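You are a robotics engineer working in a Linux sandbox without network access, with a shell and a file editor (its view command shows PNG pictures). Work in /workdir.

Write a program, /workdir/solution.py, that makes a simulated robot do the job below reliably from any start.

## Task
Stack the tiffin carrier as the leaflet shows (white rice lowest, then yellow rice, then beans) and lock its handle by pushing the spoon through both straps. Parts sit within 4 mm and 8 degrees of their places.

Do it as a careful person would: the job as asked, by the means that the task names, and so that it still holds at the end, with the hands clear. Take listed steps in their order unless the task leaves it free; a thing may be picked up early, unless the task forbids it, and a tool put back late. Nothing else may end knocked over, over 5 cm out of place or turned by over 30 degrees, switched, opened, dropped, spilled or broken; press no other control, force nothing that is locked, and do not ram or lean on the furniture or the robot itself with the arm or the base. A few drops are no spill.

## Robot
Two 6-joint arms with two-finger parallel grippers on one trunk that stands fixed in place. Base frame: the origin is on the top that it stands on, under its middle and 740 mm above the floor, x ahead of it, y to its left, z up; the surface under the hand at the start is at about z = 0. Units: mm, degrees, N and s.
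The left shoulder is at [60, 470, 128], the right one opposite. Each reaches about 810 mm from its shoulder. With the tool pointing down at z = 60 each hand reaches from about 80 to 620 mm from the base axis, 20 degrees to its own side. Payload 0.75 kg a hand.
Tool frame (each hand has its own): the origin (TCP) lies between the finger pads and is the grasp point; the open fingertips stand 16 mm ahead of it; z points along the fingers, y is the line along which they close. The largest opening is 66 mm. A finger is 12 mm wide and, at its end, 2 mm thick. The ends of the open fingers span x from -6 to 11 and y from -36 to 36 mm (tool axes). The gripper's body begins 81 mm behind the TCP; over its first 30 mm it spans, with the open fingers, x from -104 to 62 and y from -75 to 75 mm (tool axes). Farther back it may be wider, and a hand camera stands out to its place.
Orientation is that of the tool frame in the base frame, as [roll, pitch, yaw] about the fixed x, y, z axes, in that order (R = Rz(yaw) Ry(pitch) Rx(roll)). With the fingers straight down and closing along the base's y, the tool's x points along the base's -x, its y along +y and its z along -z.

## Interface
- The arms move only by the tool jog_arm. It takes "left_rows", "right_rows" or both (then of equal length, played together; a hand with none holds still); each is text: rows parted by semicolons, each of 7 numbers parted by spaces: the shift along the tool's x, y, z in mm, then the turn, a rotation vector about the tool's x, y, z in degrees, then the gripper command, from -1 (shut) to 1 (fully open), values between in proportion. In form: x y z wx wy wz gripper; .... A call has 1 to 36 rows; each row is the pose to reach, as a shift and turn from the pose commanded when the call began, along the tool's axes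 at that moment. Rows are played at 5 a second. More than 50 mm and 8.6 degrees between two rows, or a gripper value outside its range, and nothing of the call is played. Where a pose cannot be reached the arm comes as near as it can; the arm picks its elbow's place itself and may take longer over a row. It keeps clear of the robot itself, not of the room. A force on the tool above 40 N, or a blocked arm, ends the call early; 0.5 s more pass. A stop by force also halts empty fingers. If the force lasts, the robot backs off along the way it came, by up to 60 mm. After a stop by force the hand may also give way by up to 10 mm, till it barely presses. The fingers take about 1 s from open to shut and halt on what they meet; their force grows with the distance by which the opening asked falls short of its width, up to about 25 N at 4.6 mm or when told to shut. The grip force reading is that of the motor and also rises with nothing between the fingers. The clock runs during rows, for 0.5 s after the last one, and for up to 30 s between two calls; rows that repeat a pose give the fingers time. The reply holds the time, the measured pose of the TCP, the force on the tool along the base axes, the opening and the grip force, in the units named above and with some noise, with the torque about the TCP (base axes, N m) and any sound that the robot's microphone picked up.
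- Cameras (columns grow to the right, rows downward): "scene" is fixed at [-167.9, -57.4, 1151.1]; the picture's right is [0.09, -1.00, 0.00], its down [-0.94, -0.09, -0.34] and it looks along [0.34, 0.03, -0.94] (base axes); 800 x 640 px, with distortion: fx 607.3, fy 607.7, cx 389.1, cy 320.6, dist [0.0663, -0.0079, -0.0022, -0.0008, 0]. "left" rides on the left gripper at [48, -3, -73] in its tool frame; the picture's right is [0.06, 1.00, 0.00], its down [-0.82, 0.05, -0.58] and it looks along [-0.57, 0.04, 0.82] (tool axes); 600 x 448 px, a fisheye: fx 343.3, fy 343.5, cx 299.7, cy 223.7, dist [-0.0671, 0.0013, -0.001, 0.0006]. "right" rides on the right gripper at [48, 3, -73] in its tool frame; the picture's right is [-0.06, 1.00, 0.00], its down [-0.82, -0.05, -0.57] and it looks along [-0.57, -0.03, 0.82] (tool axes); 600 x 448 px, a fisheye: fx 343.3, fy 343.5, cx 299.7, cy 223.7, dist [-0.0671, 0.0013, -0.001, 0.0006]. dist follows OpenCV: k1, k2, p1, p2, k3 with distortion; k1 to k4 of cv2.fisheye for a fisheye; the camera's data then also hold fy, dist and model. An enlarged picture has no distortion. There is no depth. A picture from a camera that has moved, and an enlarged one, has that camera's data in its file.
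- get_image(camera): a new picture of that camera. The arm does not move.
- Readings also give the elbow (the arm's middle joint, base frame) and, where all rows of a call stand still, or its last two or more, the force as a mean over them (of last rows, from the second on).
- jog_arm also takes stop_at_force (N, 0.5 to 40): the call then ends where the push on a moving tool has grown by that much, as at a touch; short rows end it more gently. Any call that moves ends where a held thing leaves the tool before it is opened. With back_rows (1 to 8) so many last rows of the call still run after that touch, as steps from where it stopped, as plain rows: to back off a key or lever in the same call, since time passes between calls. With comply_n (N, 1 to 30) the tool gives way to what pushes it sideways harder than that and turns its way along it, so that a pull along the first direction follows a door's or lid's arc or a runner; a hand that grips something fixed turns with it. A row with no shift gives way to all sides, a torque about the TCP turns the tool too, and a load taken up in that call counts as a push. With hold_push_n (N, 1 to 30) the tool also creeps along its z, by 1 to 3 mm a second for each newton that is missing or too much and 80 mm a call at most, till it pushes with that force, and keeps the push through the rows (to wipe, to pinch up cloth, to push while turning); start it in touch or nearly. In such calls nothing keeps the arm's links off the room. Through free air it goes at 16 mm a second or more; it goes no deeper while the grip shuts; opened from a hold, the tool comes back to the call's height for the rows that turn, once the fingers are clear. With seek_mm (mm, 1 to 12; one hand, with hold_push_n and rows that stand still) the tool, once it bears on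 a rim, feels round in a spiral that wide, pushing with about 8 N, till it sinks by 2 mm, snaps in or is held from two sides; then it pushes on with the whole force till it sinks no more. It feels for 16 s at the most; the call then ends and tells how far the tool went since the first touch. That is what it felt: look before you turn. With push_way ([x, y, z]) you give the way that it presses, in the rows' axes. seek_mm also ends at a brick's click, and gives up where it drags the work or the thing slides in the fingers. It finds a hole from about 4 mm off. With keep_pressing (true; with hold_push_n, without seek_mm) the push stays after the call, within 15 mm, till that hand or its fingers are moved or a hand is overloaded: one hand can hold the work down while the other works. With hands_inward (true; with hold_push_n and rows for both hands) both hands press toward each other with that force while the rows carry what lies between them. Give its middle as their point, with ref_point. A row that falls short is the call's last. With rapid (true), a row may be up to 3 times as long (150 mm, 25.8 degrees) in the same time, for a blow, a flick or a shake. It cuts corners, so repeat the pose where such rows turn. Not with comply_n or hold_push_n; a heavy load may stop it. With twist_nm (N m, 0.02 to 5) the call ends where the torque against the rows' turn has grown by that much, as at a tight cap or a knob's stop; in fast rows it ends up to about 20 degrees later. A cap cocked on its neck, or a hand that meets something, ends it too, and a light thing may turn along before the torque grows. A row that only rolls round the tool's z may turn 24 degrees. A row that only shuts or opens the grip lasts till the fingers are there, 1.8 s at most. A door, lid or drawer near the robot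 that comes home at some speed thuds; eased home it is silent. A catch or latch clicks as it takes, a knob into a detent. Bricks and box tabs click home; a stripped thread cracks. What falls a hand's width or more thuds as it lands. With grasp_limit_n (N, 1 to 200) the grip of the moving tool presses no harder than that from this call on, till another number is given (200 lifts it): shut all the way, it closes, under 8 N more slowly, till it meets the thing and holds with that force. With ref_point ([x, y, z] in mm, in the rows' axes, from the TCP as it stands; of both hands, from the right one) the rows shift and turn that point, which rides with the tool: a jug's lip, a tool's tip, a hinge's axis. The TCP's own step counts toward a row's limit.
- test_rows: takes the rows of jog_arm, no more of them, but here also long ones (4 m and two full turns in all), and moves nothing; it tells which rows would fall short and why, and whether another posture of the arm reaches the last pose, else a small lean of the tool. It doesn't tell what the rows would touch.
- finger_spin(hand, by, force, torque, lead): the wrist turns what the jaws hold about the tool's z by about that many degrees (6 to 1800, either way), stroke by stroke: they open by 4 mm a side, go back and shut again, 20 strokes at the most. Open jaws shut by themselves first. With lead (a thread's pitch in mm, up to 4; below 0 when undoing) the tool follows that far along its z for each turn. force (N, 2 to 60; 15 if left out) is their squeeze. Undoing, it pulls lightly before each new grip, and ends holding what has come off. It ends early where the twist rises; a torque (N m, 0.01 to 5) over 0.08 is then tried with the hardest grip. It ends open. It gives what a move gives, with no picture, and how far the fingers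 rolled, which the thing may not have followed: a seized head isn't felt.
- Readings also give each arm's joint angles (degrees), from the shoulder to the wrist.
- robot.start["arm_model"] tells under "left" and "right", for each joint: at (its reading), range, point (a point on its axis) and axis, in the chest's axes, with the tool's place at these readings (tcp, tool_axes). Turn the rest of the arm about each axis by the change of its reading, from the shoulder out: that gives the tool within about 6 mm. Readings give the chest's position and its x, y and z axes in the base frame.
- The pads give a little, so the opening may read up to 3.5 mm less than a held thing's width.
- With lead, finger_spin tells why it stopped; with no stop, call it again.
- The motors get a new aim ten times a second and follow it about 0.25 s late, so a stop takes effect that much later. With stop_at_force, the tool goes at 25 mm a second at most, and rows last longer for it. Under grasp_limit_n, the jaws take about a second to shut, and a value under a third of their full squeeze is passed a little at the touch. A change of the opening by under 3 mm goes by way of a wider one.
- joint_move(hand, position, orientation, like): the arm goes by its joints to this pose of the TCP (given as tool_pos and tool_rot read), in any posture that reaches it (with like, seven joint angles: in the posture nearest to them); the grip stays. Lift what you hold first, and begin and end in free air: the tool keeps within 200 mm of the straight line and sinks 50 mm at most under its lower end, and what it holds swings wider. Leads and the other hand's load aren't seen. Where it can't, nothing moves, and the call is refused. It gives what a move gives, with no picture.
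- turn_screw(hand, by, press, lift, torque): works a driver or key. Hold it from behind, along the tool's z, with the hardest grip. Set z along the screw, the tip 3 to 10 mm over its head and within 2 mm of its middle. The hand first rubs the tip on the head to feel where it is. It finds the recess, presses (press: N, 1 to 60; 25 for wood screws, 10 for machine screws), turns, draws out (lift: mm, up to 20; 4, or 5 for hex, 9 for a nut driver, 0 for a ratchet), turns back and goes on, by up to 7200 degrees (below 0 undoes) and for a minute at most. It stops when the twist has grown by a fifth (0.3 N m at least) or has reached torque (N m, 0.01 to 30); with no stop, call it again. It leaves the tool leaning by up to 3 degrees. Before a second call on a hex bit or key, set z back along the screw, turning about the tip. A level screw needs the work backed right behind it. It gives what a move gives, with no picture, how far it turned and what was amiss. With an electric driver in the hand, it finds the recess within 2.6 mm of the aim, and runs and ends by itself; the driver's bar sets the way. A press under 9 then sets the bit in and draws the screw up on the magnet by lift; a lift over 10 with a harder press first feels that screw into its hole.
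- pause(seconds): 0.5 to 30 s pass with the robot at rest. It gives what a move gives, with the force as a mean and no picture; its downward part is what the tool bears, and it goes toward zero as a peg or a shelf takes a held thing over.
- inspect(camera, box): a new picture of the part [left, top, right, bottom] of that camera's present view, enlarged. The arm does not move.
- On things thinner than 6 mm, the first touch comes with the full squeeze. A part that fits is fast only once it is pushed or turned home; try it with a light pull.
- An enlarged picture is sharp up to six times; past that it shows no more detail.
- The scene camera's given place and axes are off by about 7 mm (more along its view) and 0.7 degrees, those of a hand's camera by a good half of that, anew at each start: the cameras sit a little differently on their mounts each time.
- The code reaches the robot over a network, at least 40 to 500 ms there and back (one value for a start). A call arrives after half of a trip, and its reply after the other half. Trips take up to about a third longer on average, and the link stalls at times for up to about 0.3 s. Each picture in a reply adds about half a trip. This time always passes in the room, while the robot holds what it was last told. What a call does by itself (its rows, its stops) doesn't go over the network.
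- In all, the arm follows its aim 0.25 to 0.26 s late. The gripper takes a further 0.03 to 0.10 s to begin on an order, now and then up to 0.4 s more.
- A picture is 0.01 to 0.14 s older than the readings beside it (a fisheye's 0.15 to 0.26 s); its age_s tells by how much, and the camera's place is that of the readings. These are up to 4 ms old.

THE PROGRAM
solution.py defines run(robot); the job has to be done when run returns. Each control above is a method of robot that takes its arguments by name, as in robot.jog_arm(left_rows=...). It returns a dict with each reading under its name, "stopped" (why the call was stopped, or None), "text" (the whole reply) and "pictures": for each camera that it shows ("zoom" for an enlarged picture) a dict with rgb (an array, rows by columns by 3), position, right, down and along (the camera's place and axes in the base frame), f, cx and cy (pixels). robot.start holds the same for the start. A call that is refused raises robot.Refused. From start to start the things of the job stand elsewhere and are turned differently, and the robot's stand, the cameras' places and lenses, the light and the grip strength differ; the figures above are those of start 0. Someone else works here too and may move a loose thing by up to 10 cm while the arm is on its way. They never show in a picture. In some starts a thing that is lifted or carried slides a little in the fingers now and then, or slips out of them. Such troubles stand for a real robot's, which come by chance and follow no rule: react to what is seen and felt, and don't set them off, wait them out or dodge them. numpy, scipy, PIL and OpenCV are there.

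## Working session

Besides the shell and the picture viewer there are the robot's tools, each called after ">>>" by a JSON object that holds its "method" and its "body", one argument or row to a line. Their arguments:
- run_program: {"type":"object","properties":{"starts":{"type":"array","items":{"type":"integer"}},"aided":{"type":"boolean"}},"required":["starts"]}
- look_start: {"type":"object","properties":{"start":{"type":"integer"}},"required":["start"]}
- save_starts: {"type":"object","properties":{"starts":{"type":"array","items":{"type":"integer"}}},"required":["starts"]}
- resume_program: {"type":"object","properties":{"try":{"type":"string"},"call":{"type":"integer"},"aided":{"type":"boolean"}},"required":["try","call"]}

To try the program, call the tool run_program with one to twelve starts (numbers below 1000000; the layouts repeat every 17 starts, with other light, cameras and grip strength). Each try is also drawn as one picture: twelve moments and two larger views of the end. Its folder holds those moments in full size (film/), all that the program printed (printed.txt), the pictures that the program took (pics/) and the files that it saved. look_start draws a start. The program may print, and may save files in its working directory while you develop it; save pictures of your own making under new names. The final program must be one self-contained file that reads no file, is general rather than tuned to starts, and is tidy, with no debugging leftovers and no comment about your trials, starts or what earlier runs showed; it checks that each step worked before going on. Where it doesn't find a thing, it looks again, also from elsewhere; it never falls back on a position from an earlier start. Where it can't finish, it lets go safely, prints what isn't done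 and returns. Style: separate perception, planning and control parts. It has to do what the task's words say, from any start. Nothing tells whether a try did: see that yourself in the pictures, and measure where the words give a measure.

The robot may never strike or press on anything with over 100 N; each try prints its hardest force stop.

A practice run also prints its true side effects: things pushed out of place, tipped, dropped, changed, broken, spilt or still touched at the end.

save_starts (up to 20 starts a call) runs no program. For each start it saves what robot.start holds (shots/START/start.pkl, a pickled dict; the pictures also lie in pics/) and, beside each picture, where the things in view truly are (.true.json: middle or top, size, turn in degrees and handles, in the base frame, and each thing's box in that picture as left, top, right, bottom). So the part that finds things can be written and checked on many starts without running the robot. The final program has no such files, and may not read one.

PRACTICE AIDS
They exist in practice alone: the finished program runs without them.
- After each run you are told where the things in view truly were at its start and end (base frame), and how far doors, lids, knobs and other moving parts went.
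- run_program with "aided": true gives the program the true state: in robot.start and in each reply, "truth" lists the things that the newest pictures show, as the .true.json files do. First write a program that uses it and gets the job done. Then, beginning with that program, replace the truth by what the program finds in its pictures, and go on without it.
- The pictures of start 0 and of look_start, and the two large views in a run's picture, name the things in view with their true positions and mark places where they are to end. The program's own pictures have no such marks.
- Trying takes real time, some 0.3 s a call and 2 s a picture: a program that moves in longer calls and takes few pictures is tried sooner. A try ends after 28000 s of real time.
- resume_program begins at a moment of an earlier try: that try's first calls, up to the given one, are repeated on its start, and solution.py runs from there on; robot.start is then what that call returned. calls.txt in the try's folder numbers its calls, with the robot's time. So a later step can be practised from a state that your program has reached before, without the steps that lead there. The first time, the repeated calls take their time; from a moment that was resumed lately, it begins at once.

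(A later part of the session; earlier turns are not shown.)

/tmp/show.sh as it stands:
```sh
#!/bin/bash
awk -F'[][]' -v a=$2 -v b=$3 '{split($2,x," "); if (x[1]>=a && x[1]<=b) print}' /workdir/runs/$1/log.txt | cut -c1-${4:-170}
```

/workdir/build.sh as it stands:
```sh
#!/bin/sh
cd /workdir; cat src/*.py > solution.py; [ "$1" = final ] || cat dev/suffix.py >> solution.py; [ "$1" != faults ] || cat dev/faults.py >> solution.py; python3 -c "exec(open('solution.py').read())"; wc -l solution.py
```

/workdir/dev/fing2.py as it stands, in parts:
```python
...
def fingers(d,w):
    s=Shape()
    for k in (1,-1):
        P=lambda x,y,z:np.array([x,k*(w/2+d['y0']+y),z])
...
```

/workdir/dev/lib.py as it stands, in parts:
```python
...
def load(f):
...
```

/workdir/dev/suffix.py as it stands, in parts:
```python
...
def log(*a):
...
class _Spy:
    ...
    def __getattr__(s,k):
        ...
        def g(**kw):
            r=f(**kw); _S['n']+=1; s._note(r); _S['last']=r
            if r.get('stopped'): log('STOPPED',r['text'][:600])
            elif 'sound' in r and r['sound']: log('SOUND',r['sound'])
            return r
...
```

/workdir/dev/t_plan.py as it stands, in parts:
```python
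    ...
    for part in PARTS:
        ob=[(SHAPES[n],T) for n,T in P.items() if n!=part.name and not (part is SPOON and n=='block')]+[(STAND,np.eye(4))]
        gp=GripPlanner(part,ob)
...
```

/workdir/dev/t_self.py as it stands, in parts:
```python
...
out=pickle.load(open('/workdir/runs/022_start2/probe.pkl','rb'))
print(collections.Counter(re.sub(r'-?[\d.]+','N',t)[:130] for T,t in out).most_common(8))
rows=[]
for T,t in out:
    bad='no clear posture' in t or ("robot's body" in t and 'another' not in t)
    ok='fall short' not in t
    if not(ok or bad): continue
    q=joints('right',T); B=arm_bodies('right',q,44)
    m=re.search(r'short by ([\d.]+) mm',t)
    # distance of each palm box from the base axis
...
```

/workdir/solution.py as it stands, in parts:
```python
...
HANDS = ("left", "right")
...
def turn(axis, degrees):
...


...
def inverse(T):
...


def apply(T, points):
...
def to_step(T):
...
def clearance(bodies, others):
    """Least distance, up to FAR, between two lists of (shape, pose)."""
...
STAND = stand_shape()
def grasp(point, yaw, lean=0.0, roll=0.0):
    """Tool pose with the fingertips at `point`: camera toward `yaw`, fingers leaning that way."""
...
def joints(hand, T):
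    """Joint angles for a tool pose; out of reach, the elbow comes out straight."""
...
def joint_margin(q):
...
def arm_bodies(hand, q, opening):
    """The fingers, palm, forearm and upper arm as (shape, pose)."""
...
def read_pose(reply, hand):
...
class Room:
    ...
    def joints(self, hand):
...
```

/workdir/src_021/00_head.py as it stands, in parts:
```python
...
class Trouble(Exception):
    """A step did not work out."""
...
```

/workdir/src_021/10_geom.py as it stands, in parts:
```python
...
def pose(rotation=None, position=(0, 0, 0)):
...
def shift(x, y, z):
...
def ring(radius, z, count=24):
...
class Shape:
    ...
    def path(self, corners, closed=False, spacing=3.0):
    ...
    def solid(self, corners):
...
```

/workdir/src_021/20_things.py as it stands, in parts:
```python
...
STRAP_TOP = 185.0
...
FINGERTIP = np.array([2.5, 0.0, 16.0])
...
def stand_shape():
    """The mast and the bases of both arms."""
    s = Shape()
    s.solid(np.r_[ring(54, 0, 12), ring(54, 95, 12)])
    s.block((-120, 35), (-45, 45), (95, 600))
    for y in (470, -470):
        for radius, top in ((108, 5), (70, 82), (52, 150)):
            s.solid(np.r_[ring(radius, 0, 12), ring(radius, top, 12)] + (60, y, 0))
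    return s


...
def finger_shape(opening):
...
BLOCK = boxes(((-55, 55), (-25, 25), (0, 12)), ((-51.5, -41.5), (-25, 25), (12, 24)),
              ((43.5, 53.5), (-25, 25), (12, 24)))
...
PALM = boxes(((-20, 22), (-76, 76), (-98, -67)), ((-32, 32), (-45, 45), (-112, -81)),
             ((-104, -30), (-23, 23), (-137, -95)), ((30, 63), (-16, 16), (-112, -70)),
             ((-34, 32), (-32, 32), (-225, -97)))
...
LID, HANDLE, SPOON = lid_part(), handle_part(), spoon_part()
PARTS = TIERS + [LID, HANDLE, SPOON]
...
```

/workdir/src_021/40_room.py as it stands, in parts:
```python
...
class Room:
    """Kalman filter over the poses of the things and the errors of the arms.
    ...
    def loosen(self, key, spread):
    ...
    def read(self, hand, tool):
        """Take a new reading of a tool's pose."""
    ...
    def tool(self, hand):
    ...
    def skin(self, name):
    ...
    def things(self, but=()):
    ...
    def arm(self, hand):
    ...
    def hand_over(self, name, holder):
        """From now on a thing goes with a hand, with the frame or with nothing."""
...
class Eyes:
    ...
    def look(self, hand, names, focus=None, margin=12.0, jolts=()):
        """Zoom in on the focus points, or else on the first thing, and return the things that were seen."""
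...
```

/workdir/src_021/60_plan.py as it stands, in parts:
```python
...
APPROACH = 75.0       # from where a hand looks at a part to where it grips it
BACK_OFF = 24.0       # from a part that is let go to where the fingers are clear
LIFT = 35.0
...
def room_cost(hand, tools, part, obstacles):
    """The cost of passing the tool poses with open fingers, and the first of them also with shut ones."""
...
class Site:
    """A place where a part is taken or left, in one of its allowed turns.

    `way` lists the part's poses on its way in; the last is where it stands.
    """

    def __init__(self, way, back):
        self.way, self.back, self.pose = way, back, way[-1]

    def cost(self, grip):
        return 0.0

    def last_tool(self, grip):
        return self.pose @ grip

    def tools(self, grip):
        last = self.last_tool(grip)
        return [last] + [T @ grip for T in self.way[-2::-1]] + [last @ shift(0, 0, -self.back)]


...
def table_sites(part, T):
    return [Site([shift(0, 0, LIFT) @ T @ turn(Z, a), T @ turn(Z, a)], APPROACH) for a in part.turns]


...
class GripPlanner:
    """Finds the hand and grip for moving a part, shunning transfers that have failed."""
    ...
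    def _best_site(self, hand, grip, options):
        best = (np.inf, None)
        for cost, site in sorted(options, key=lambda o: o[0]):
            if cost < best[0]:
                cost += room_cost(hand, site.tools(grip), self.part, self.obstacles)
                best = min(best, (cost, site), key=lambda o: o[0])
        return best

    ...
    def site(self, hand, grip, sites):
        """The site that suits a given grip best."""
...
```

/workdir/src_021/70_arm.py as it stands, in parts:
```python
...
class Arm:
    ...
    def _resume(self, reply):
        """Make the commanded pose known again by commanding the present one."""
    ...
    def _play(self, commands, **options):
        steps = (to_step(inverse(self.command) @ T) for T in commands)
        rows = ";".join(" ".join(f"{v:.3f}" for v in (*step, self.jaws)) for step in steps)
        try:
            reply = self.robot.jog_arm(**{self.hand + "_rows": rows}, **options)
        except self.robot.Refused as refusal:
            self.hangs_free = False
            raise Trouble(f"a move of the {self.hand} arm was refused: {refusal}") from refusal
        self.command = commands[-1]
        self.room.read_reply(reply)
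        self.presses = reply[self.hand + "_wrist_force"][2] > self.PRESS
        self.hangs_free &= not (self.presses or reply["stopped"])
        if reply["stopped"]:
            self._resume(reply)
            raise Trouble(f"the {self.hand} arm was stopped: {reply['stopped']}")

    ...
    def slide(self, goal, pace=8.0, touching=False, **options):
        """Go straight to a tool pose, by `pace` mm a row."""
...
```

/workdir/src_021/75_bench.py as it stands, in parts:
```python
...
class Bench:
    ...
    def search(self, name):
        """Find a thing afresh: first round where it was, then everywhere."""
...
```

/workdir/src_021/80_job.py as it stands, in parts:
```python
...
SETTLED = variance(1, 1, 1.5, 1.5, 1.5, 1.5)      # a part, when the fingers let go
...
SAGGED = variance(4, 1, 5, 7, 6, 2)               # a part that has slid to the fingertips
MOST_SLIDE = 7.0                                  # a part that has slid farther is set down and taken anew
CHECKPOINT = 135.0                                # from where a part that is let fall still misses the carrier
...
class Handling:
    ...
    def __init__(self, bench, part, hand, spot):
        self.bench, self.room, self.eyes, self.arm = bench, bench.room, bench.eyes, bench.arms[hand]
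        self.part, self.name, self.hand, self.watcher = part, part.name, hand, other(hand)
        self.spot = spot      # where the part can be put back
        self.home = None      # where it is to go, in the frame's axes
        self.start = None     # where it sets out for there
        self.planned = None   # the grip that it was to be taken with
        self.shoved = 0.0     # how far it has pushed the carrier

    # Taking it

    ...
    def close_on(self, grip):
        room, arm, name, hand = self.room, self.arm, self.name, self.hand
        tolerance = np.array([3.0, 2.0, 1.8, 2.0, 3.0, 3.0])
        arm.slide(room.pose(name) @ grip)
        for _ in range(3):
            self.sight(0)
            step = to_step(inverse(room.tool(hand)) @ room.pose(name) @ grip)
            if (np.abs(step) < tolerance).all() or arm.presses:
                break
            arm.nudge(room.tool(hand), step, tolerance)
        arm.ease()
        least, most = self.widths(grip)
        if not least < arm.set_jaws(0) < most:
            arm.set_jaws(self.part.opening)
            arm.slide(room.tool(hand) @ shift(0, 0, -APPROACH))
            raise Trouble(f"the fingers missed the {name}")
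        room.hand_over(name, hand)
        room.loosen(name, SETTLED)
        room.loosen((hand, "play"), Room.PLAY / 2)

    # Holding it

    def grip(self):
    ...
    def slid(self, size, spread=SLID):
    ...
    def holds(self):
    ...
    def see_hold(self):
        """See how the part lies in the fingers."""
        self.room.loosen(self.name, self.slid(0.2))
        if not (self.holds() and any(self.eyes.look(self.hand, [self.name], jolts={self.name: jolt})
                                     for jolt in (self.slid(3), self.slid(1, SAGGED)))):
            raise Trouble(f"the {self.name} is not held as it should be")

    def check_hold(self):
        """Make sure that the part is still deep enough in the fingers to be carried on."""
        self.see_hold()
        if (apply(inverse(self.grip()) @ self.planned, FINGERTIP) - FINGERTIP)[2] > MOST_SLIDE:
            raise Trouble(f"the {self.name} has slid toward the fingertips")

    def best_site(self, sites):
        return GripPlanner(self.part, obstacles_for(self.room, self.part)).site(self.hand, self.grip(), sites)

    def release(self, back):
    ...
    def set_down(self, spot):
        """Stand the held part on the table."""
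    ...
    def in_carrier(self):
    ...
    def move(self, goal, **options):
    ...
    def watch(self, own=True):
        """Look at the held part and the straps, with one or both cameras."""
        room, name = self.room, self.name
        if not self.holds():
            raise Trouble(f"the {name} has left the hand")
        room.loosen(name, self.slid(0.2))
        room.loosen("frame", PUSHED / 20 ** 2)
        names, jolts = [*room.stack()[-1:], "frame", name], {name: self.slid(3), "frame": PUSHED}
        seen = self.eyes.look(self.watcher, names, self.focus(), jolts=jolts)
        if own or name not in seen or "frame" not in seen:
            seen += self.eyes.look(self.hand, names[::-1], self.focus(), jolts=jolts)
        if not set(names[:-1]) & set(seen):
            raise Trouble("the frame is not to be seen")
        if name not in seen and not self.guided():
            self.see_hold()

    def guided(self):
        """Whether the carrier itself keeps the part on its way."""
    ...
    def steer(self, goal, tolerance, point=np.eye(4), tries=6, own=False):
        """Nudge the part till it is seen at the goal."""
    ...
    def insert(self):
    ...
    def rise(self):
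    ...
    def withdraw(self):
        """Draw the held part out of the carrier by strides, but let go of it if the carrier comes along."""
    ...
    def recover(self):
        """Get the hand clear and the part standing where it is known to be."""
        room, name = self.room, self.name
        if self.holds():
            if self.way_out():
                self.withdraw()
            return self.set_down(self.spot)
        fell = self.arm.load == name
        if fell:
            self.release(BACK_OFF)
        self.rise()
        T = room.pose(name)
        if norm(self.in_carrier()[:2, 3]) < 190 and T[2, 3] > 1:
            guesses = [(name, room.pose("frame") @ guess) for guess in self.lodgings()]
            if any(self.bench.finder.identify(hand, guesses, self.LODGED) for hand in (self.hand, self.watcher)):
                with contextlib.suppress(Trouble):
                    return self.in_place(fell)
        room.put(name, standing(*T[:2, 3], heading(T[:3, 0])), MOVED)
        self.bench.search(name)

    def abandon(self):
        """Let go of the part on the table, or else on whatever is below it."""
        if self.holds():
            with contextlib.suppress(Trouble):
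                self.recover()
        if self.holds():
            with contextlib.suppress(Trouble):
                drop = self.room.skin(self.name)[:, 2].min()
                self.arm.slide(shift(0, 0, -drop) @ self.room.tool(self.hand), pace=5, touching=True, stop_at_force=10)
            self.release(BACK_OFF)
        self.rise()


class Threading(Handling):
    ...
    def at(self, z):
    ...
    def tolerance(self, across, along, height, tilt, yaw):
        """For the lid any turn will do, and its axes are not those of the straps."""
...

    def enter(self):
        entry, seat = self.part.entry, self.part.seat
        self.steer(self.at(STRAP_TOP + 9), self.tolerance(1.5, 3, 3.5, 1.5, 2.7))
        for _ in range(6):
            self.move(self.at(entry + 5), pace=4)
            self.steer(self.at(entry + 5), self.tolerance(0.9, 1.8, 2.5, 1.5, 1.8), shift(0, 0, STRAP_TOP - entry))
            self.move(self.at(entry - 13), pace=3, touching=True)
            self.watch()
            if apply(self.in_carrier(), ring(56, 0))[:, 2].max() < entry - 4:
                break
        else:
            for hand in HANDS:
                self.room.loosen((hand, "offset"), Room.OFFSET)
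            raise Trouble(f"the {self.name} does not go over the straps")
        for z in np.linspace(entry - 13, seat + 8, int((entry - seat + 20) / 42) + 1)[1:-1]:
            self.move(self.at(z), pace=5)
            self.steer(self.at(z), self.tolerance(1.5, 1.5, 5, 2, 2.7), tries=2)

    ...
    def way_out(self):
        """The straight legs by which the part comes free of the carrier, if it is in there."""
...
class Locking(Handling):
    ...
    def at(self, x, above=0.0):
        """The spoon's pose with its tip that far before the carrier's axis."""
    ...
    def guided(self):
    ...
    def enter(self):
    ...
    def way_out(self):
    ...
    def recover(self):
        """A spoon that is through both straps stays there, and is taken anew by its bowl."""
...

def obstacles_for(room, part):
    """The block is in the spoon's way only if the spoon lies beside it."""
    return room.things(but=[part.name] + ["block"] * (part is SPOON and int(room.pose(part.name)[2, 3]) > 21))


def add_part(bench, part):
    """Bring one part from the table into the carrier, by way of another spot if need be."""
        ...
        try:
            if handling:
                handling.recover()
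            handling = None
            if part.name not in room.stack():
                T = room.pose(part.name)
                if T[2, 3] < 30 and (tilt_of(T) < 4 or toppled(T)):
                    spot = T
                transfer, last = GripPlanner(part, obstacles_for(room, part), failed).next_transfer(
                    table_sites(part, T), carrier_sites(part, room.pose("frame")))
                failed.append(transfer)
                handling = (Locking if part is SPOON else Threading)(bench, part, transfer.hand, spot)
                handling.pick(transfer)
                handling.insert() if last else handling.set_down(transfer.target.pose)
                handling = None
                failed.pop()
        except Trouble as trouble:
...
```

```bash
cd /workdir && sed -n '/^class EdgeSearch/,$p' src/30_fit.py; cat dev/t_refit.py
```

```text
class EdgeSearch:
    """The picture's edges found across each visible edge point of a posed shape.

    Offsets are in mm at the thing, and `rates` tells how a step of the shape
    (in its own frame) moves each point across its edge.
    """

    KEPT = 7

    def __init__(self, picture, shape, T, blockers, spread, least=1.5):
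        eye = inverse(T)[:3, 3]
        points, tangents = shape.edges(eye)
        seen = apply(T, points)
        keep = picture.shows(picture.project(seen))
        keep[keep] = ~shape.hides(eye, points[keep], -0.15)
        for other, other_T, margin in blockers:
            back = inverse(other_T)
            keep[keep] = ~other.hides(back[:3, 3], apply(back, seen[keep]), margin)
        keep &= np.abs((unit(points - eye) * tangents).sum(1)) < 0.96
        self.points, tangents, seen = points[keep], tangents[keep], seen[keep]
        self.count = len(seen)
        if self.count < 12:
            self.count = 0
            return
        self.pixels = picture.project(seen)
        by_axis = np.stack([picture.project(seen + 0.1 * axis) - self.pixels for axis in T[:3, :3].T], 2) * 10
        run = np.einsum("nij,nj->ni", by_axis, tangents)
        self.normals = unit(run)[:, ::-1] * [1, -1]
        across = np.einsum("ni,nij->nj", self.normals, by_axis)
        self.scale = np.linalg.norm(across, axis=1)
        across = unit(across)
        self.rates = np.c_[across, np.cross(self.points, across) * np.radians(1)]
        self.doubt = np.sqrt(np.einsum("ni,ij,nj->n", self.rates, spread, self.rates))
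        self._find_edges(picture, run, np.clip(3 * self.doubt, least, 45) + 2 / self.scale)

    def _find_edges(self, picture, run, reach):
        half = int(min((reach * self.scale).max(), 160)) + 2
        steps = np.arange(-half, half + 1)
        line = self.pixels[:, None] + steps[None, :, None] * self.normals[:, None]
        nx, ny = self.normals.T[:, :, None, None]
        stride = unit(run) * np.clip(0.5 * np.linalg.norm(run, axis=1), 1.0, 4.0)[:, None]
        across, power = 0, 0
        for k in (-1, 0, 1):
            gx, gy = (picture.sample(s, line + k * stride[:, None]) for s in picture.slopes())
            across = across + (gx * nx + gy * ny) / 3
            power = power + (gx ** 2 + gy ** 2).sum(2) / 3
        strength = np.linalg.norm(across, axis=2)
        weight = (strength ** 2 / (power + 1e-9)) ** 3 * strength ** 2 / (strength ** 2 + 0.012 ** 2)
        weight *= 0.75 + 0.25 * strength / (strength + 0.05)
        before, here, after = strength[:, :-2], strength[:, 1:-1], strength[:, 2:]
        offsets = (steps[1:-1] + 0.5 * (before - after) / np.minimum(before - 2 * here + after, -1e-9))
        offsets /= self.scale[:, None]
        peak = (here > before) & (here >= after) & picture.shows(line[:, 1:-1], 2) & (np.abs(offsets) < reach[:, None])
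        weight = np.where(peak, weight[:, 1:-1], 0)
        best = np.argsort(-weight, axis=1)[:, :self.KEPT]
        self.weights = np.take_along_axis(weight, best, 1)
        self.offsets = np.where(self.weights > 0, np.take_along_axis(offsets, best, 1), 1e3)
        self.reach = reach

    def _votes(self, moved, blur):
        """Each found edge's vote for points that have moved so far."""
        return self.weights * np.exp(-0.5 * ((self.offsets - moved[..., None]) / blur[:, None]) ** 2)

    def _blur(self, blur):
        return np.maximum(blur, 0.8 / self.scale)

    def support(self, step, blur=0.35):
        """For each point, from 0 to 1, how well an edge of the picture lies on it."""
        return self._votes(self.rates @ step, self._blur(blur)).max(1)

    def scores(self, steps, blur):
        """Summed support of many steps at once, less what clutter gives by chance."""
        blur = self._blur(blur)
        grid = np.linspace(-1, 1, int(np.clip(4 * (self.reach / blur).max(), 21, 241)))
        table = self._votes(grid[:, None] * self.reach, blur).max(2)
        table -= 0.7 * table.mean(0)
        table[[0, -1]] = 0
        index = np.clip(((steps @ self.rates.T) / self.reach + 1) * (len(grid) - 1) / 2 + 0.5, 0, len(grid) - 1)
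        return table[index.astype(int), np.arange(self.count)].sum(1)

    def equations(self, step, blur):
        """Weighted normal equations that draw the points to their nearest edges."""
        blur = self._blur(blur)
        votes = self._votes(self.rates @ step, blur)
        best = votes.argmax(1)[:, None]
        weight = np.take_along_axis(votes, best, 1)[:, 0] / (8 * blur ** 2)
        target = np.take_along_axis(self.offsets, best, 1)[:, 0]
        return (self.rates.T * weight) @ self.rates, self.rates.T @ (weight * target)


class Fit:
    """The pose of a shape in a camera's frame, from the edges in its pictures.

    `spread` is the covariance of the guess, as a step in the shape's frame.
    `blockers` are (shape, pose in the camera's frame, margin) that may hide it.
    `surprise` tells by how many standard deviations the fit departs from the guess.
    """

    def __init__(self, pictures, shape, guess, spread, blockers=()):
        self.T, self.quality, self.count, self.surprise = guess, 0.0, 0, 0.0
        self.information = np.zeros((6, 6))
        spread = spread + np.diag([1e-4] * 6)
        stiffness = np.linalg.inv(spread)
        window = spread
        for stage in range(4):
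            searches = [EdgeSearch(p, shape, self.T, blockers, window) for p in pictures]
            searches = [s for s in searches if s.count]
            if not searches:
                return
            home = to_step(inverse(self.T) @ guess)
            if stage < 2:
                starts, blur = self._hunt(searches, window, home, stiffness)
            else:
                starts, blur = [np.zeros(6)], 0.6
            settled = [self._settle(searches, start, blur, home, stiffness) for start in starts]
            _, step, self.information, pull = max(settled, key=lambda s: s[0])
            self.T = self.T @ from_step(step)
            window = np.linalg.inv(stiffness + self.information / (250 if stage == 0 else 10))
        moved = to_step(inverse(guess) @ self.T)
        self.surprise = np.sqrt(moved @ stiffness @ moved)
        self.pull = pull - self.information @ step
        self.points = np.concatenate([s.points for s in searches])
        self.support = np.concatenate([s.support(step) for s in searches])
        self.count, self.quality = len(self.support), float(self.support.mean())

    @staticmethod
    def _hunt(searches, window, home, stiffness):
        """Random search, from coarse to fine, for the few most promising steps."""
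        random = np.random.default_rng(0)
        root = np.linalg.cholesky(window)
        doubt = np.sqrt(np.mean(np.concatenate([s.doubt for s in searches]) ** 2))
        steps = random.normal(size=(2500, 6)) @ root.T
        steps[0] = 0
        rates = np.concatenate([s.rates for s in searches])
        blur = max(doubt / 4, 0.4)
        for _ in range(4):
            score = sum(s.scores(steps, blur) for s in searches)
            score -= np.einsum("ni,ij,nj->n", steps - home, stiffness, steps - home)
            best = steps[np.argsort(-score)[:60]]
            jitter = np.linalg.inv(np.linalg.inv(window) * 4 + rates.T @ rates / len(rates) / (0.6 * blur) ** 2)
            steps = np.r_[best, np.repeat(best, 20, 0) + random.normal(size=(1200, 6)) @ np.linalg.cholesky(jitter).T]
            blur = max(blur * 0.65, 0.4)
        starts = []
        for step in best:
            if len(starts) < 8 and all(np.abs(rates @ (step - other)).mean() > 0.7 * blur for other in starts):
                starts.append(step)
        return starts, blur * 1.3

    @staticmethod
    def _settle(searches, step, blur, home, stiffness):
        for blur in np.r_[np.geomspace(blur, 0.3, 8), [0.3] * 3]:
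            information, pull = map(sum, zip(*(s.equations(step, blur) for s in searches)))
            step = np.linalg.solve(information + stiffness, pull + stiffness @ home)
        score = sum(s.support(step).sum() for s in searches) - (step - home) @ stiffness @ (step - home)
        return score, step, information, pull


from lib import *
d=sys.argv[1]; want=list(map(int,sys.argv[2:]))
fits,_=pickle.load(open(d+'/log.pkl','rb'))
ns=[int(l.split()[0]) for l in open(d+'/calls.txt') if 'inspect' in l]
m=dict(zip(ns,sorted(glob.glob(d+'/pics/*_zoom.png'))))
for f in fits:
    if f['name']!='spoon' or f['n'] not in want: continue
    pic=load(m[f['n']]); back=inverse(f['cam']); h=f['hand']
    bl=[(SHAPES[n],back@T,0.6) for n,T in f['poses'].items() if n not in('spoon','leaflet','block')]
    bl+=[(s,back@T,3.0) for s,T in arm_bodies(other(h),f['joints'][other(h)],f['opening'][other(h)])]
    bl.append((finger_shape(round(f['opening'][h])),back@tool_pose(h,f['joints'][h]),1.5))
    for sp in (f['spread'],f['spread']+MOVED):
        g=Fit([pic],SPOON.shape,f['guess'],sp,bl)
        print(f['n'],h,f"old q{f['q']:.2f} new q{g.quality:.2f} n{g.count}",to_step(inverse(f['guess'])@g.T))
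```

```bash
cd /workdir && python3 /tmp/slide2.py | cut -c1-250; cat src/*.py > solution.py && cat >> solution.py <<'EOF'

import pickle, time
def run(robot):
    out=[]; t0=time.time(); rng=np.random.default_rng(1)
    while len(out)<500 and time.time()-t0<400:
        hand=HANDS[len(out)%2]; k=1 if hand=='left' else -1
        start=read_pose(robot.start,hand)
        rad=rng.uniform(80,230); b=k*rng.uniform(-50,100); z=rng.choice([rng.uniform(0,50),rng.uniform(0,260)])
        T=grasp(apply(turn(Z,b),(rad,0,z)),rng.uniform(-180,180),rng.choice([0,rng.uniform(-40,40)]))
        q=joints(hand,T)
        if joint_margin(q)<2 or not -5<clearance(arm_bodies(hand,q,44),[(STAND,np.eye(4))])<39.9: continue
        s=to_step(inverse(start)@T)
        try: out.append((hand,T,robot.test_rows(**{hand+'_rows':" ".join(f"{v:.2f}" for v in (*s,0.33))})['text']))
        except robot.Refused as e: pass
    pickle.dump(out,open('probe.pkl','wb')); print(len(out),time.time()-t0)
EOF
```

```text
/016_start1 white 12>7(k7,z189) end z4 | yello 13>11(k10,z197) end z57
016_start14 white 10>8(k24,z44) end z49
/016_start3 lid 10>6(k19,z173) end z141
/016_start9 white 14>7(k7,z184)>5(k38,z7)>3(k49,z4) end z4 | yello 13>10(k37,z96) end z57
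017_start15 lid 8>6(k10,z199) end z141
017_start20 white 12>6(k7,z197) end z4 | beans 14>9(k10,z193) end z104 | handl 8>5(k10,z197) end z165
017_start26 white 13>11(k13,z141) end z4 | yello 12>9(k19,z149) end z58 | beans 13>7(k10,z189) end z104
017_start28 handl 8>5(k28,z170) end z165
018_start39 beans 13>11(k10,z191)>8(k19,z156) end z102 | handl 10>5(k10,z196) end z164
018_start42 white 12>9(k7,z195) end z4 | yello 13>10(k10,z198) end z57
018_start47 yello 11>8(k39,z93)>5(k40,z92) end z57 | handl 6>4(k10,z196) end z166
018_start51 handl 11>7(k10,z196) end z165
019_start71 yello 10>7(k1,z35)>10(k9,z205) end z205
019_start76 white 13>8(k7,z190) end z4
020_start85 white 17>12(k7,z189) end z3
020_start86 yello 16>12(k1,z38) end z57
020_start95 yello 18>15(k10,z198) end z56 | beans 14>10(k9,z191)>3(k10,z191)>0(k33,z139) end z139
21_start105 handl 12>8(k1,z31) end z165
21_start108 white 17>12(k15,z133) end z4 | yello 18>12(k6,z194) end z58
```

>>> {"method": "run_program", "body": {
  "starts": [2],
  "aided": true
}}

```text
start 2: the program ran to its end; ended at 98 s after 500 calls; force stops 0; side effects: none; picture: runs/023_start2/film.png
truly, at the start (base frame, mm): tiffin carrier frame middle [393.0, 138.0, 92.0], turned 102.0 degrees; deep tiffin tier middle [159.0, -52.0, 29.0], turned 80.0 degrees; medium tiffin tier middle [266.0, 472.0, 25.0], turned -158.0 degrees; shallow tiffin tier middle [203.0, 165.0, 21.0], turned 22.0 degrees; tiffin lid middle [307.0, -100.0, 12.0], turned 0.0 degrees; carrier handle middle [242.0, 312.0, 29.0], turned 141.0 degrees; locking spoon middle [64.0, -258.0, 23.0], turned -93.0 degrees; leaflet middle [528.0, -236.0, 133.0], turned -95.0 degrees; spoon block middle [63.0, -265.0, 12.0], turned -93.0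 degrees
truly, at the end (base frame, mm): tiffin carrier frame middle [393.0, 138.0, 92.0], turned 102.0 degrees; deep tiffin tier middle [159.0, -52.0, 29.0], turned 80.0 degrees; medium tiffin tier middle [266.0, 472.0, 25.0], turned -158.0 degrees; shallow tiffin tier middle [203.0, 165.0, 21.0], turned 22.0 degrees; tiffin lid middle [307.0, -100.0, 12.0], turned 0.0 degrees; carrier handle middle [242.0, 312.0, 29.0], turned 141.0 degrees; locking spoon middle [64.0, -258.0, 23.0], turned -93.0 degrees; leaflet middle [528.0, -236.0, 133.0], turned -95.0 degrees; spoon block middle [63.0, -265.0, 12.0], turned -93.0 degrees
500 195.72611713409424
```

```bash
cd /workdir/dev && cat > t_self3.py <<'EOF'
from lib import *
import re, collections
out=pickle.load(open('/workdir/runs/023_start2/probe.pkl','rb'))
print(collections.Counter(re.sub(r'-?[\d.]+','N',t)[10:110] for h,T,t in out).most_common(6))
rows=[]
for h,T,t in out:
    bad="robot's body" in t and 'no clear' in t; ok='fall short' not in t
    if not(ok or bad): continue
    B=arm_bodies(h,joints(h,T),44); m=re.search(r'short by ([\d.]+) mm',t)
    rows.append((bad,clearance(B,[(STAND,np.eye(4))]),float(m.group(1)) if m else 0,T))
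c=np.array([r[:3] for r in rows])
for lo in range(-6,40,4): s=(c[:,1]>=lo)&(c[:,1]<lo+4); print(lo,s.sum(),int(c[s,0].sum()))
for r in rows:
    if r[0] and r[1]>12:
        p=np.r_[apply(r[3],finger_shape(44).skin),apply(r[3],PALM.skin)]
        k=np.min([(p@s[:,:3].T+s[:,3]).max(1) for s in STAND.solids],0).argmin()
        print(round(r[1],1),r[2],p[k].round(),np.hypot(*p[k,:2]).round(),apply(inverse(r[3]),p[k]).round())
EOF
python3 t_self3.py | head -50
```

```text
[('is in reach', 395), (' would fall short: row N (row N: joint N at its end (N is at the shoulder); short by N mm and N degr', 53), ('would fall short: row N (row N: joint N at its end (N is at the shoulder); short by N mm and N degre', 52)]
-6 23 0
-2 25 0
2 46 0
6 21 0
10 47 0
14 32 0
18 47 0
22 39 0
26 37 0
30 23 0
34 39 0
38 16 0
```

```bash
cd /workdir && python3 - <<'EOF'
import sys; sys.path.insert(0,'/tmp'); from ed import sub
sub('20_things.py','''    """The mast and the bases of both arms."""''','''    """The mast, and the bases of both arms with the room round them that the arms refuse to enter."""''')
sub('20_things.py','''        for radius, top in ((108, 5), (70, 82), (52, 150)):
            s.solid(np.r_[ring(radius, 0, 12), ring(radius, top, 12)] + (60, y, 0))''','''        s.solid(np.r_[ring(118, 0, 16), ring(118, 88, 16), ring(88, 118, 16), ring(52, 150, 16)] + (60, y, 0))''')
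sub('70_arm.py','''        self.hangs_free &= not (self.presses or reply["stopped"])
        if reply["stopped"]:
            self._resume(reply)
            raise Trouble(f"the {self.hand} arm was stopped: {reply['stopped']}")''','''        halt = reply["stopped"] or ("out of reach" in reply["text"] and "out of reach")
        self.hangs_free &= not (self.presses or halt)
        if halt:
            self._resume(reply)
            raise Trouble(f"the {self.hand} arm was stopped: {halt}")''')
sub('60_plan.py','''    `way` lists the part's poses on its way in; the last is where it stands.
    """

    def __init__(self, way, back):
        self.way, self.back, self.pose = way, back, way[-1]
''','''    `way` lists the part's poses on its way in; the last is where it stands.
    `rest` is the shape that it lies on there, which the fingers may come near.
    """

    def __init__(self, way, back, rest=None):
        self.way, self.back, self.rest, self.pose = way, back, rest, way[-1]
''')
sub('60_plan.py','''    return [Site([shift(0, 0, LIFT) @ T @ turn(Z, a), T @ turn(Z, a)], APPROACH) for a in part.turns]''',
'''    rest = BLOCK if part is SPOON and T[2, 3] > 22 else None
    return [Site([shift(0, 0, LIFT) @ T @ turn(Z, a), T @ turn(Z, a)], APPROACH, rest) for a in part.turns]''')
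sub('60_plan.py','''                cost += room_cost(hand, site.tools(grip), self.part, self.obstacles)''','''                cost += room_cost(hand, site.tools(grip), self.part, [o for o in self.obstacles if o[0] is not site.rest])''')
sub('80_job.py','''def obstacles_for(room, part):
    """The block is in the spoon's way only if the spoon lies beside it."""
    return room.things(but=[part.name] + ["block"] * (part is SPOON and int(room.pose(part.name)[2, 3]) > 21))


''','')
sub('80_job.py','''GripPlanner(part, obstacles_for(room, part), failed)''','''GripPlanner(part, room.things(but=[part.name]), failed)''')
sub('80_job.py','''GripPlanner(self.part, obstacles_for(self.room, self.part))''','''GripPlanner(self.part, self.room.things(but=[self.name]))''')
sub('80_job.py','''MOST_SLIDE = 7.0 ''','''MOST_SLIDE = 6.0 ''')
sub('80_job.py','''        self.shoved = 0.0     # how far it has pushed the carrier
''','''        self.shoved = 0.0     # how far it has pushed the carrier
        self.retreats = 0     # how often it was to be put back
''')
sub('80_job.py','''        room.hand_over(name, hand)
        room.loosen(name, SETTLED)
''','''        room.hand_over(name, hand)
        aside = apply(room.poses[name] @ grip, FINGERTIP)[1]
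        room.poses[name] = shift(0, -aside, 0) @ room.poses[name]    # the jaws centre what they shut on
        room.loosen(name, SETTLED)
''')
sub('80_job.py','''        """See how the part lies in the fingers."""
        self.room.loosen(self.name, self.slid(0.2))
        if not (self.holds() and any(self.eyes.look(self.hand, [self.name], jolts={self.name: jolt})
                                     for jolt in (self.slid(3), self.slid(1, SAGGED)))):
            raise Trouble(f"the {self.name} is not held as it should be")
''','''        """Look how the part lies in the fingers, and tell whether it was seen."""
        if not self.holds():
            raise Trouble(f"the {self.name} has left the hand")
        self.room.loosen(self.name, self.slid(0.2))
        return any(self.eyes.look(self.hand, [self.name], jolts={self.name: jolt})
                   for jolt in (self.slid(3), self.slid(1, SAGGED)))
''')
sub('80_job.py','''        self.see_hold()
        if (apply(inverse(self.grip())''','''        if not self.see_hold():
            raise Trouble(f"the {self.name} is not held as it should be")
        if (apply(inverse(self.grip())''')
sub('80_job.py','''        if name not in seen and not self.guided():
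            self.see_hold()''','''        if not (name in seen or self.guided() or self.see_hold()):
            raise Trouble(f"the {name} is not held as it should be")''')
sub('80_job.py','''        if self.holds():
            if self.way_out():
                self.withdraw()
            return self.set_down(self.spot)
        fell = self.arm.load == name
''','''        self.retreats += 1
        if self.holds() and self.retreats <= 2:
            if self.way_out():
                self.withdraw()
            return self.set_down(self.spot)
        if self.holds():
            self.lower()
        fell = self.arm.load == name
''')
sub('80_job.py','''    def abandon(self):
        """Let go of the part on the table, or else on whatever is below it."""
        if self.holds():
            with contextlib.suppress(Trouble):
                self.recover()
        if self.holds():
            with contextlib.suppress(Trouble):
                drop = self.room.skin(self.name)[:, 2].min()
                self.arm.slide(shift(0, 0, -drop) @ self.room.tool(self.hand), pace=5, touching=True, stop_at_force=10)
            self.release(BACK_OFF)
        self.rise()
''','''    def lower(self):
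        """Bring the held part down on whatever is below it."""
        drop = self.room.skin(self.name)[:, 2].min()
        with contextlib.suppress(Trouble):
            self.arm.slide(shift(0, 0, -drop) @ self.room.tool(self.hand), pace=5, touching=True, stop_at_force=10)

    def abandon(self):
        """Let go of the part where it is safe."""
        while self.holds():
            with contextlib.suppress(Trouble):
                self.recover()
''')
EOF
python3 - <<'EOF'
s=open('/workdir/dev/suffix.py').read()
s=s.replace("""            elif 'sound' in r""","""            elif 'out of reach' in r.get('text',''): log('STOPPED',[l for l in r['text'].split('\\n') if 'out of reach' in l],len(str(kw).split(';')))
            elif 'sound' in r""")
open('/workdir/dev/suffix.py','w').write(s)
s=open('/workdir/dev/t_plan.py').read()
s=s.replace(" and not (part is SPOON and n=='block')","")
open('/workdir/dev/t_plan.py','w').write(s)
EOF
./build.sh; cd dev; (python3 t_plan.py 0 1 2 3 4 5 6 7 8 > /tmp/p1.txt &  python3 t_plan.py 9 10 11 12 13 14 15 16 > /tmp/p2.txt; wait); cat /tmp/p1.txt /tmp/p2.txt | sed 's/(0s)//g'
```

```text
2387 solution.py
0 27s whi:r c0.3 tilt0 m36/22 r2 | yel:l c3.7 tilt8 m40/5 r2(1s) | bea:r c0.1 tilt0 m30/25 r2 | lid:r c2.6 tilt0 m29/23 r2(1s) | han:l c0.9 tilt18 m45/14 r2(1s) | spo:r c8.4 tilt4 m19/36[41. -7.] r2
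1 20s whi:l c1.2 tilt0 m24/8 r2 | yel:l c0.8 tilt0 m36/10 r2 | bea:l c0.4 tilt8 m29/23 r2(1s) | lid:r c8.4 tilt40 m27/13 RELAY r c3.4 tilt0 m42/39 then l c3.4 tilt8 m23/14 r2 | han:l c0.5 tilt11 m30/15 r2 | spo:- RELAY r c8.0 tilt20 m28/30[44. -9.] then l c7.0 tilt0 m21/36[41. -7.] r1
2 21s whi:l c0.9 tilt0 m14/18 r2(1s) | yel:l c0.3 tilt0 m27/19 r2 | bea:l c0.1 tilt0 m38/20 r2(1s) | lid:l c3.9 tilt16 m15/43 r2 | han:l c0.1 tilt8 m25/25 r2 | spo:- RELAY r c7.6 tilt12 m23/31[43. -9.] then l c7.0 tilt0 m26/40[41. -7.] r2(2s)
3 30s whi:l c6.5 tilt32 m29/25 RELAY r c4.5 tilt0 m47/38 then l c4.5 tilt32 m33/21 r2 | yel:l c4.0 tilt24 m21/12 r2 | bea:l c2.7 tilt24 m34/18 r2 | lid:r c4.9 tilt24 m30/23 r2 | han:l c3.1 tilt33 m12/20 r2 | spo:r c5.6 tilt8 m19/41[ 40. -10.] r2
4 21s whi:l c2.8 tilt0 m17/7 r2 | yel:l c0.7 tilt0 m45/11 r2 | bea:l c0.4 tilt8 m31/24 r2 | lid:r c5.2 tilt24 m30/17 RELAY r c3.2 tilt0 m23/45 then l c3.2 tilt8 m25/17 r2 | han:l c0.4 tilt11 m23/16 r2 | spo:- RELAY r c7.0 tilt8 m25/35[ 40. -10.] then l c7.0 tilt4 m28/40[41. -7.] r2(1s)
5 37s whi:r c5.3 tilt32 m44/15 RELAY r c0.4 tilt0 m49/53 then l c0.4 tilt0 m36/18 r2(1s) | yel:l c0.3 tilt0 m45/20 r2(1s) | bea:l c0.1 tilt0 m35/21 r2(1s) | lid:r c4.8 tilt24 m28/23 r2 | han:l c0.1 tilt0 m47/18 r2 | spo:r c5.5 tilt8 m22/35[ 40. -10.] r1
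6 25s whi:- RELAY r c0.4 tilt0 m45/30 then l c0.4 tilt0 m44/16 r2 | yel:l c0.3 tilt0 m37/18 r2 | bea:l c0.1 tilt0 m31/20 r2 | lid:- RELAY r c2.7 tilt0 m34/25 then l c2.7 tilt0 m23/18 r2 | han:l c1.3 tilt22 m18/20 r2(1s) | spo:- RELAY r c11.7 tilt16 m25/29[ 6. -6.] then l c7.0 tilt0 m21/40[41. -7.] r1
7 21s whi:l c2.3 tilt0 m40/0 r2 | yel:l c1.3 tilt0 m34/9 r2 | bea:l c0.5 tilt8 m27/22 r2(1s) | lid:r c5.4 tilt24 m33/10 RELAY r c3.7 tilt0 m35/43 then l c3.7 tilt8 m23/12 r2 | han:l c0.5 tilt16 m31/17 r2 | spo:r c8.3 tilt8 m20/42[ 40. -10.] r1
8 31s whi:l c3.0 tilt0 m17/21 r2(2s) | yel:l c0.3 tilt0 m42/22 r2 | bea:l c0.1 tilt0 m34/26 r2 | lid:r c10.4 tilt40 m27/5 RELAY r c2.6 tilt0 m29/26 then l c2.6 tilt0 m23/28 r4(3s) | han:l c0.0 tilt0 m33/23 r3(2s) | spo:r c7.6 tilt20 m13/48[38. -9.] r2
9 34s whi:r c0.7 tilt0 m47/13 r2 | yel:- RELAY l c0.4 tilt0 m24/32 then r c0.4 tilt0 m26/15 r2 | bea:l c9.0 tilt40 m27/4 RELAY l c0.2 tilt0 m43/32 then r c0.2 tilt0 m31/17 r2(1s) | lid:r c3.2 tilt8 m32/21 r2 | han:r c0.6 tilt18 m18/26 r2 | spo:r c5.5 tilt8 m31/30[ 40. -10.] r2(2s)
10 30s whi:l c2.0 tilt0 m21/19 r4(4s) | yel:l c0.3 tilt0 m26/21 r2 | bea:l c3.6 tilt24 m17/52 r2 | lid:r c4.1 tilt16 m41/16 r2(1s) | han:l c0.0 tilt0 m44/20 r2(1s) | spo:r c5.5 tilt8 m30/44[ 40. -10.] r1
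11 31s whi:l c0.4 tilt0 m22/24 r2 | yel:l c0.3 tilt0 m44/26 r2 | bea:l c0.1 tilt0 m32/27 r2(1s) | lid:l c7.9 tilt40 m9/54 RELAY r c2.6 tilt0 m46/24 then l c2.6 tilt0 m40/27 r2(1s) | han:l c0.0 tilt0 m46/23 r2 | spo:- RELAY r c7.0 tilt8 m29/26[ 40. -10.] then l c7.0 tilt4 m31/39[41. -7.] r2(1s)
12 20s whi:l c0.5 tilt0 m31/16 r2 | yel:l c0.3 tilt0 m48/18 r2 | bea:l c0.1 tilt0 m45/20 r2(1s) | lid:r c2.6 tilt0 m26/20 r2 | han:l c0.2 tilt8 m43/21 r2 | spo:r c5.6 tilt8 m29/21[ 40. -10.] r2
13 30s whi:l c7.5 tilt40 m18/9 RELAY r c5.6 tilt0 m49/36 then l c5.6 tilt40 m25/9 r2 | yel:l c11.5 tilt32 m39/-2 RELAY l c5.5 tilt0 m34/36 then l c5.5 tilt40 m27/12 r2 | bea:l c4.7 tilt40 m11/19 r2 | lid:r c13.8 tilt40 m22/12 RELAY r c7.0 tilt0 m40/28 then l c7.0 tilt40 m22/18 r2 | han:l c4.1 tilt33 m7/9 r2 | spo:- RELAY r c12.7 tilt28 m25/30[45. -8.] then l c8.5 tilt16 m27/42[40. -6.] r2(1s)
14 32s whi:l c0.5 tilt0 m22/22 r2 | yel:l c0.3 tilt0 m26/23 r2 | bea:l c0.1 tilt0 m32/25 r2(1s) | lid:r c5.2 tilt24 m28/20 RELAY r c2.6 tilt0 m37/45 then l c2.6 tilt0 m24/23 r3(2s) | han:l c0.1 tilt0 m30/18 r2(1s) | spo:- RELAY r c13.7 tilt16 m28/35[-34.  -6.] then l c7.9 tilt4 m27/19[41. -7.] r4(4s)
15 29s whi:l c0.3 tilt0 m24/23 r2(1s) | yel:l c1.1 tilt0 m24/26 r2(1s) | bea:l c0.1 tilt0 m46/28 r2(1s) | lid:r c6.5 tilt32 m25/12 RELAY r c2.6 tilt0 m29/37 then l c2.6 tilt0 m34/30 r2(1s) | han:l c0.0 tilt0 m41/26 r2 | spo:- RELAY r c10.0 tilt20 m22/26[44. -9.] then l c7.0 tilt0 m29/40[41. -7.] r2(1s)
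16 23s whi:r c5.6 tilt40 m43/12 r2 | yel:l c4.3 tilt24 m14/12 r2 | bea:l c2.3 tilt16 m36/7 r2(1s) | lid:r c4.8 tilt24 m25/23 r2 | han:l c1.7 tilt29 m27/17 r2 | spo:r c5.5 tilt8 m32/48[ 40. -10.] r1
```

```bash
cd /workdir && /tmp/show.sh 021_start98 150 204 200 | grep -E "WATCH|move|TROUB" | sed 's/miss\[[^]]*\]//; s/sag\[[^]]*\]//' | cut -c1-140 | tail -36
```

```text
[156   302]  move l  5 want[-4.46  6.71 -5.3   0.11 -1.45 -0.52]  xyz[-0.6  1.   4.2]  F[-5.  7. -7.] w3.9
[158   306]  move l 11 want[-10.32  15.78 -11.98   0.1   -3.44  -0.89]  xyz[ 1.3  1.7 -1. ]  F[-8. 11. -8.] w3.9
[162   306]   WATCH yellow rice est c[ -0.5  -0.1 227.9] rpy[-0.3 -0.  -0.1] z202.9  F[501.9  25.2]
[163   309]  move l  3 want[ 0.    0.    1.54  0.32 -0.84 -0.88]  xyz[-0.6 -0.4 -5.4]  F[-0. -2. -2.] w3.9
[164   309]   WATCH yellow rice est c[ -1.5  -0.1 214. ] rpy[-0.4  0.7 -0.1] z189.0  F[501.9  25.2]
[165   311]  move l  2 want[ 0.    0.   -0.9   0.25  0.68 -0.43]  xyz[-0.4  0.3  2.1]  F[-6. 10. -6.] w3.9
[166   311]   WATCH yellow rice est c[  0.    0.4 221.3] rpy[-0.4  0.3  0.7] z196.3  F[501.9  25.3]
[167   315]  move l 10 want[  0.09  -3.34  13.82   1.57 -10.45  -3.57]  xyz[ 0.7 -1.6 -3.9]  F[  8. -13.   0.] w3.9
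[169   315]   WATCH yellow rice est c[ -3.4  -0.4 178.3] rpy[-0.4  0.4 -0.2] z153.3  F[501.9  25.3]
[170   317]  move l  2 want[ 0.    0.   -0.8   0.3   1.39 -0.47]  xyz[-0.   1.6  0.5]  F[ 7. -8. -3.] w3.9
[171   317]   WATCH yellow rice est c[  1.1  -0.4 182.4] rpy[0.1 0.1 0.5] z157.4  F[501.9  25.4]
[172   319]  move l  2 want[ 0.    0.    0.   -0.5   0.    0.76]  xyz[0.  1.7 4.4]  F[-1.  1. -6.] w3.9
[173   319]   WATCH yellow rice est c[  2.3   0.7 186.2] rpy[-0.3  0.5  0.5] z161.2  F[502.   25.4]
[174   320]  move l  2 want[ 0.    0.    0.9   0.   -1.28  0.  ]  xyz[-0.2 -1.1  1.7]  F[ 6. -9.  0.] w3.9
[175   320]   WATCH yellow rice est c[ -1.1   0.5 183.7] rpy[-0.2 -0.1 -0.1] z158.7  F[502.1  25.4]
[176   323]  move l  7 want[ 0.01 -0.45  4.66  1.27 -3.85 -1.95]  xyz[ 0.8  0.3 13. ]  F[ 5. -8.  6.] w3.7
[178   323]   WATCH yellow rice est c[ -2.7  -2.  177.6] rpy[ 1.7 -0.9 -0.8] z152.6  F[502.1  25.5]
[179   326]  move l  3 want[ 0.13  1.07 -3.57 -1.52  4.1   1.08]  xyz[-1.7  1.3 -0.4]  F[-8. 10. -6.] w3.7
[181   326]   WATCH yellow rice est c[  0.    1.5 181.2] rpy[ 0.2 -0.6 -0.1] z156.2  F[502.1  25.5]
[182   328]  move l  6 want[ 0.09  0.62  2.06  0.61 -1.91 -0.98]  xyz[ 1.5 -0.9 13.7]  F[-3.  2.  5.] w3.7
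[184   328]   WATCH yellow rice est c[ -2.9  -2.8 178.1] rpy[ 1.6 -0.5 -0.6] z153.1  F[502.1  25.6]
[185   331]  move l  2 want[ 0.16  0.48 -2.38 -1.55  3.12  0.85]  xyz[ 0.1  0.6 -1.4]  F[-7.  9. -6.] w3.7
[187   331]   WATCH yellow rice est c[ -1.3  -0.1 179.8] rpy[ 0.1  0.  -0.1] z154.8  F[502.2  25.6]
[188   333]  move l  2 want[ 0.    0.   -0.47  0.    0.71  0.  ]  xyz[ 0.3  0.3 -1.9]  F[-1.  0. -3.] w3.7
[189   333]   WATCH yellow rice est c[  0.2  -0.2 181. ] rpy[ 0.3 -0.1 -0. ] z156.0  F[502.2  25.6]
[190   335]  move l  6 want[ 0.02 -0.04  3.2   0.45 -2.72 -1.27]  xyz[ 2.5  0.  13.6]  F[ 4. -7.  8.] w3.6
[192   335]   WATCH yellow rice est c[ -2.2  -3.3 178.2] rpy[ 1.6 -0.8 -0.3] z153.2  F[502.2  25.6]
[193   338]  move l  2 want[ 0.11  0.65 -2.69 -1.66  3.35  1.24]  xyz[-0.5  1.2  3.3]  F[-6.  9. -5.] w3.6
[195   338]   WATCH yellow rice est c[ -0.4   0.6 184.2] rpy[-0.  -0.3  0.2] z159.2  F[502.3  25.7]
[196   341]  move l  7 want[ 0.05 -0.42  4.64  0.8  -3.82 -1.29]  xyz[ 0.9  0.1 13.6]  F[ 4. -7.  5.] w3.6
[198   341]   WATCH yellow rice est c[ -1.7  -2.2 177.9] rpy[ 1.6 -0.7 -0.5] z152.9  F[502.3  25.7]
[199   343]  move l  2 want[ 0.13  1.09 -3.5  -1.52  3.73  1.08]  xyz[-1.1  1.7 -0.1]  F[-7. 11. -6.] w3.6
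[201   343]   WATCH yellow rice est c[ -0.1   1.  180.9] rpy[ 0.1 -0.4 -0.2] z155.9  F[502.3  25.7]
[202   346]  move l  6 want[ 0.02  0.23  2.77  0.72 -2.39 -1.2 ]  xyz[ 4.1  1.  10.8]  F[ 4. -7. 10.] w3.0
[204   346]   WATCH yellow rice est c[ -1.7 -11.  171.7] rpy[ 9.3 -5.8  0.2] z147.2  F[502.3  25.5]
[204   346] == TROUBLE the left arm does not reach
```

```bash
cd /workdir && cat > /tmp/entry.py <<'EOF'
import sys; sys.path.insert(0,'/workdir/dev')
from lib import *
import re, collections
np.set_printoptions(precision=1)
tot=collections.Counter()
for d in sorted(glob.glob('/workdir/runs/0[12]*')):
    if not any(os.path.basename(d).startswith(a) for a in sys.argv[1:]): continue
    try: fits,moves=pickle.load(open(d+'/log.pkl','rb'))
    except Exception: continue
    W=[(int(m[1]),m[2],np.array(m[3].split(),float),float(m[4])) for m in re.finditer(r'\[ *(\d+) +\d+\]   WATCH ([a-z ]+) est c\[([^]]*)\] rpy\[[^]]*\] z([-\d.]+)',open(d+'/log.txt').read())]
    per=collections.defaultdict(list)
    for m in moves:
        if m['touching'] and m['load'] and m['load']!='spoon':
            part=next(p for p in PARTS if p.name==m['load'])
            b=[w for w in W if w[0]<m['n'] and w[1]==part.name]; a=[w for w in W if w[0]>m['n'] and w[1]==part.name]
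            if b and a and m['n']-b[-1][0]<3 and abs(b[-1][3]-part.entry-5)<6 and a[0][0]-m['n']<4:
                ok=a[0][3]<part.entry-4.5
                per[part.name].append(('ok' if ok else f"{b[-1][2][:2]}>{a[0][2][:2]}"))
    for n,v in per.items():
        tot[n,len(v)]+=1
        if len(v)>2: print(d[-11:],n,' '.join(v)[:230])
print(sorted(tot.items()))
EOF
python3 /tmp/entry.py 017 018 019 020 021
```

```text
018_start48 white rice ok [-1.   0.8]>[-0.1  0.3] ok [ 0.4 -0.8]>[-0.4  0.4] [-1.2 -0.1]>[ 3.9 -2.1] [-0.6  0.9]>[-1.1  3.9] ok
21_start105 yellow rice [ 0.7 -0.3]>[-1.9 -1.4] ok ok
021_start98 yellow rice [-1.1  0.5]>[-2.7 -2. ] [0.  1.5]>[-2.9 -2.8] [ 0.2 -0.2]>[-2.2 -3.3] [-0.4  0.6]>[-1.7 -2.2] ok [0.4 0.3]>[-1.2 -1.8] [-0.1 -1. ]>[-1.5 -2.8] [0.6 0.3]>[-2.8 -2.6] [-0.4 -0.3]>[-2.4 -3.5] [-0.4  0.2]>[-1.7 -2.4] [ 0.3 -0.7]>[-1.9
[(('beans', 1), 47), (('beans', 2), 3), (('handle', 1), 47), (('handle', 2), 1), (('lid', 1), 50), (('white rice', 1), 46), (('white rice', 2), 3), (('white rice', 7), 1), (('yellow rice', 1), 49), (('yellow rice', 3), 1), (('yellow rice', 12), 1)]
```

```bash
cd /workdir && python3 - <<'EOF'
import sys; sys.path.insert(0,'/tmp'); from ed import sub
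sub('80_job.py','''    def enter(self):
        entry, seat = self.part.entry, self.part.seat
        self.steer(self.at(STRAP_TOP + 9), self.tolerance(1.5, 3, 3.5, 1.5, 2.7))
        for _ in range(6):
            self.move(self.at(entry + 5), pace=4)
            self.steer(self.at(entry + 5), self.tolerance(0.9, 1.8, 2.5, 1.5, 1.8), shift(0, 0, STRAP_TOP - entry))
            self.move(self.at(entry - 13), pace=3, touching=True)
            self.watch()
            if apply(self.in_carrier(), ring(56, 0))[:, 2].max() < entry - 4:
                break
        else:
            for hand in HANDS:
                self.room.loosen((hand, "offset"), Room.OFFSET)
            raise Trouble(f"the {self.name} does not go over the straps")
        for z in''','''    def thread(self):
        """Bring the part over the ends of the straps. If it lands on one, aim off by what it has drifted."""
        entry, aside = self.part.entry, np.zeros(2)
        eyelets = shift(0, 0, STRAP_TOP - entry)
        for _ in range(6):
            above, below = (shift(*aside, 0) @ self.at(z) for z in (entry + 5, entry - 13))
            self.move(above, pace=4)
            self.steer(above, self.tolerance(0.9, 1.8, 2.5, 1.5, 1.8), eyelets)
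            self.move(below, pace=3, touching=True)
            self.watch()
            if apply(self.in_carrier(), ring(56, 0))[:, 2].max() < entry - 4:
                return
            aside = np.clip(aside - 0.6 * (self.in_carrier() @ eyelets)[:2, 3], -2, 2)
        for hand in HANDS:
            self.room.loosen((hand, "offset"), Room.OFFSET)
        raise Trouble(f"the {self.name} does not go over the straps")

    def enter(self):
        entry, seat = self.part.entry, self.part.seat
        self.steer(self.at(STRAP_TOP + 9), self.tolerance(1.5, 3, 3.5, 1.5, 2.7))
        self.thread()
        for z in''')
EOF
./build.sh
```

```text
2394 solution.py
```

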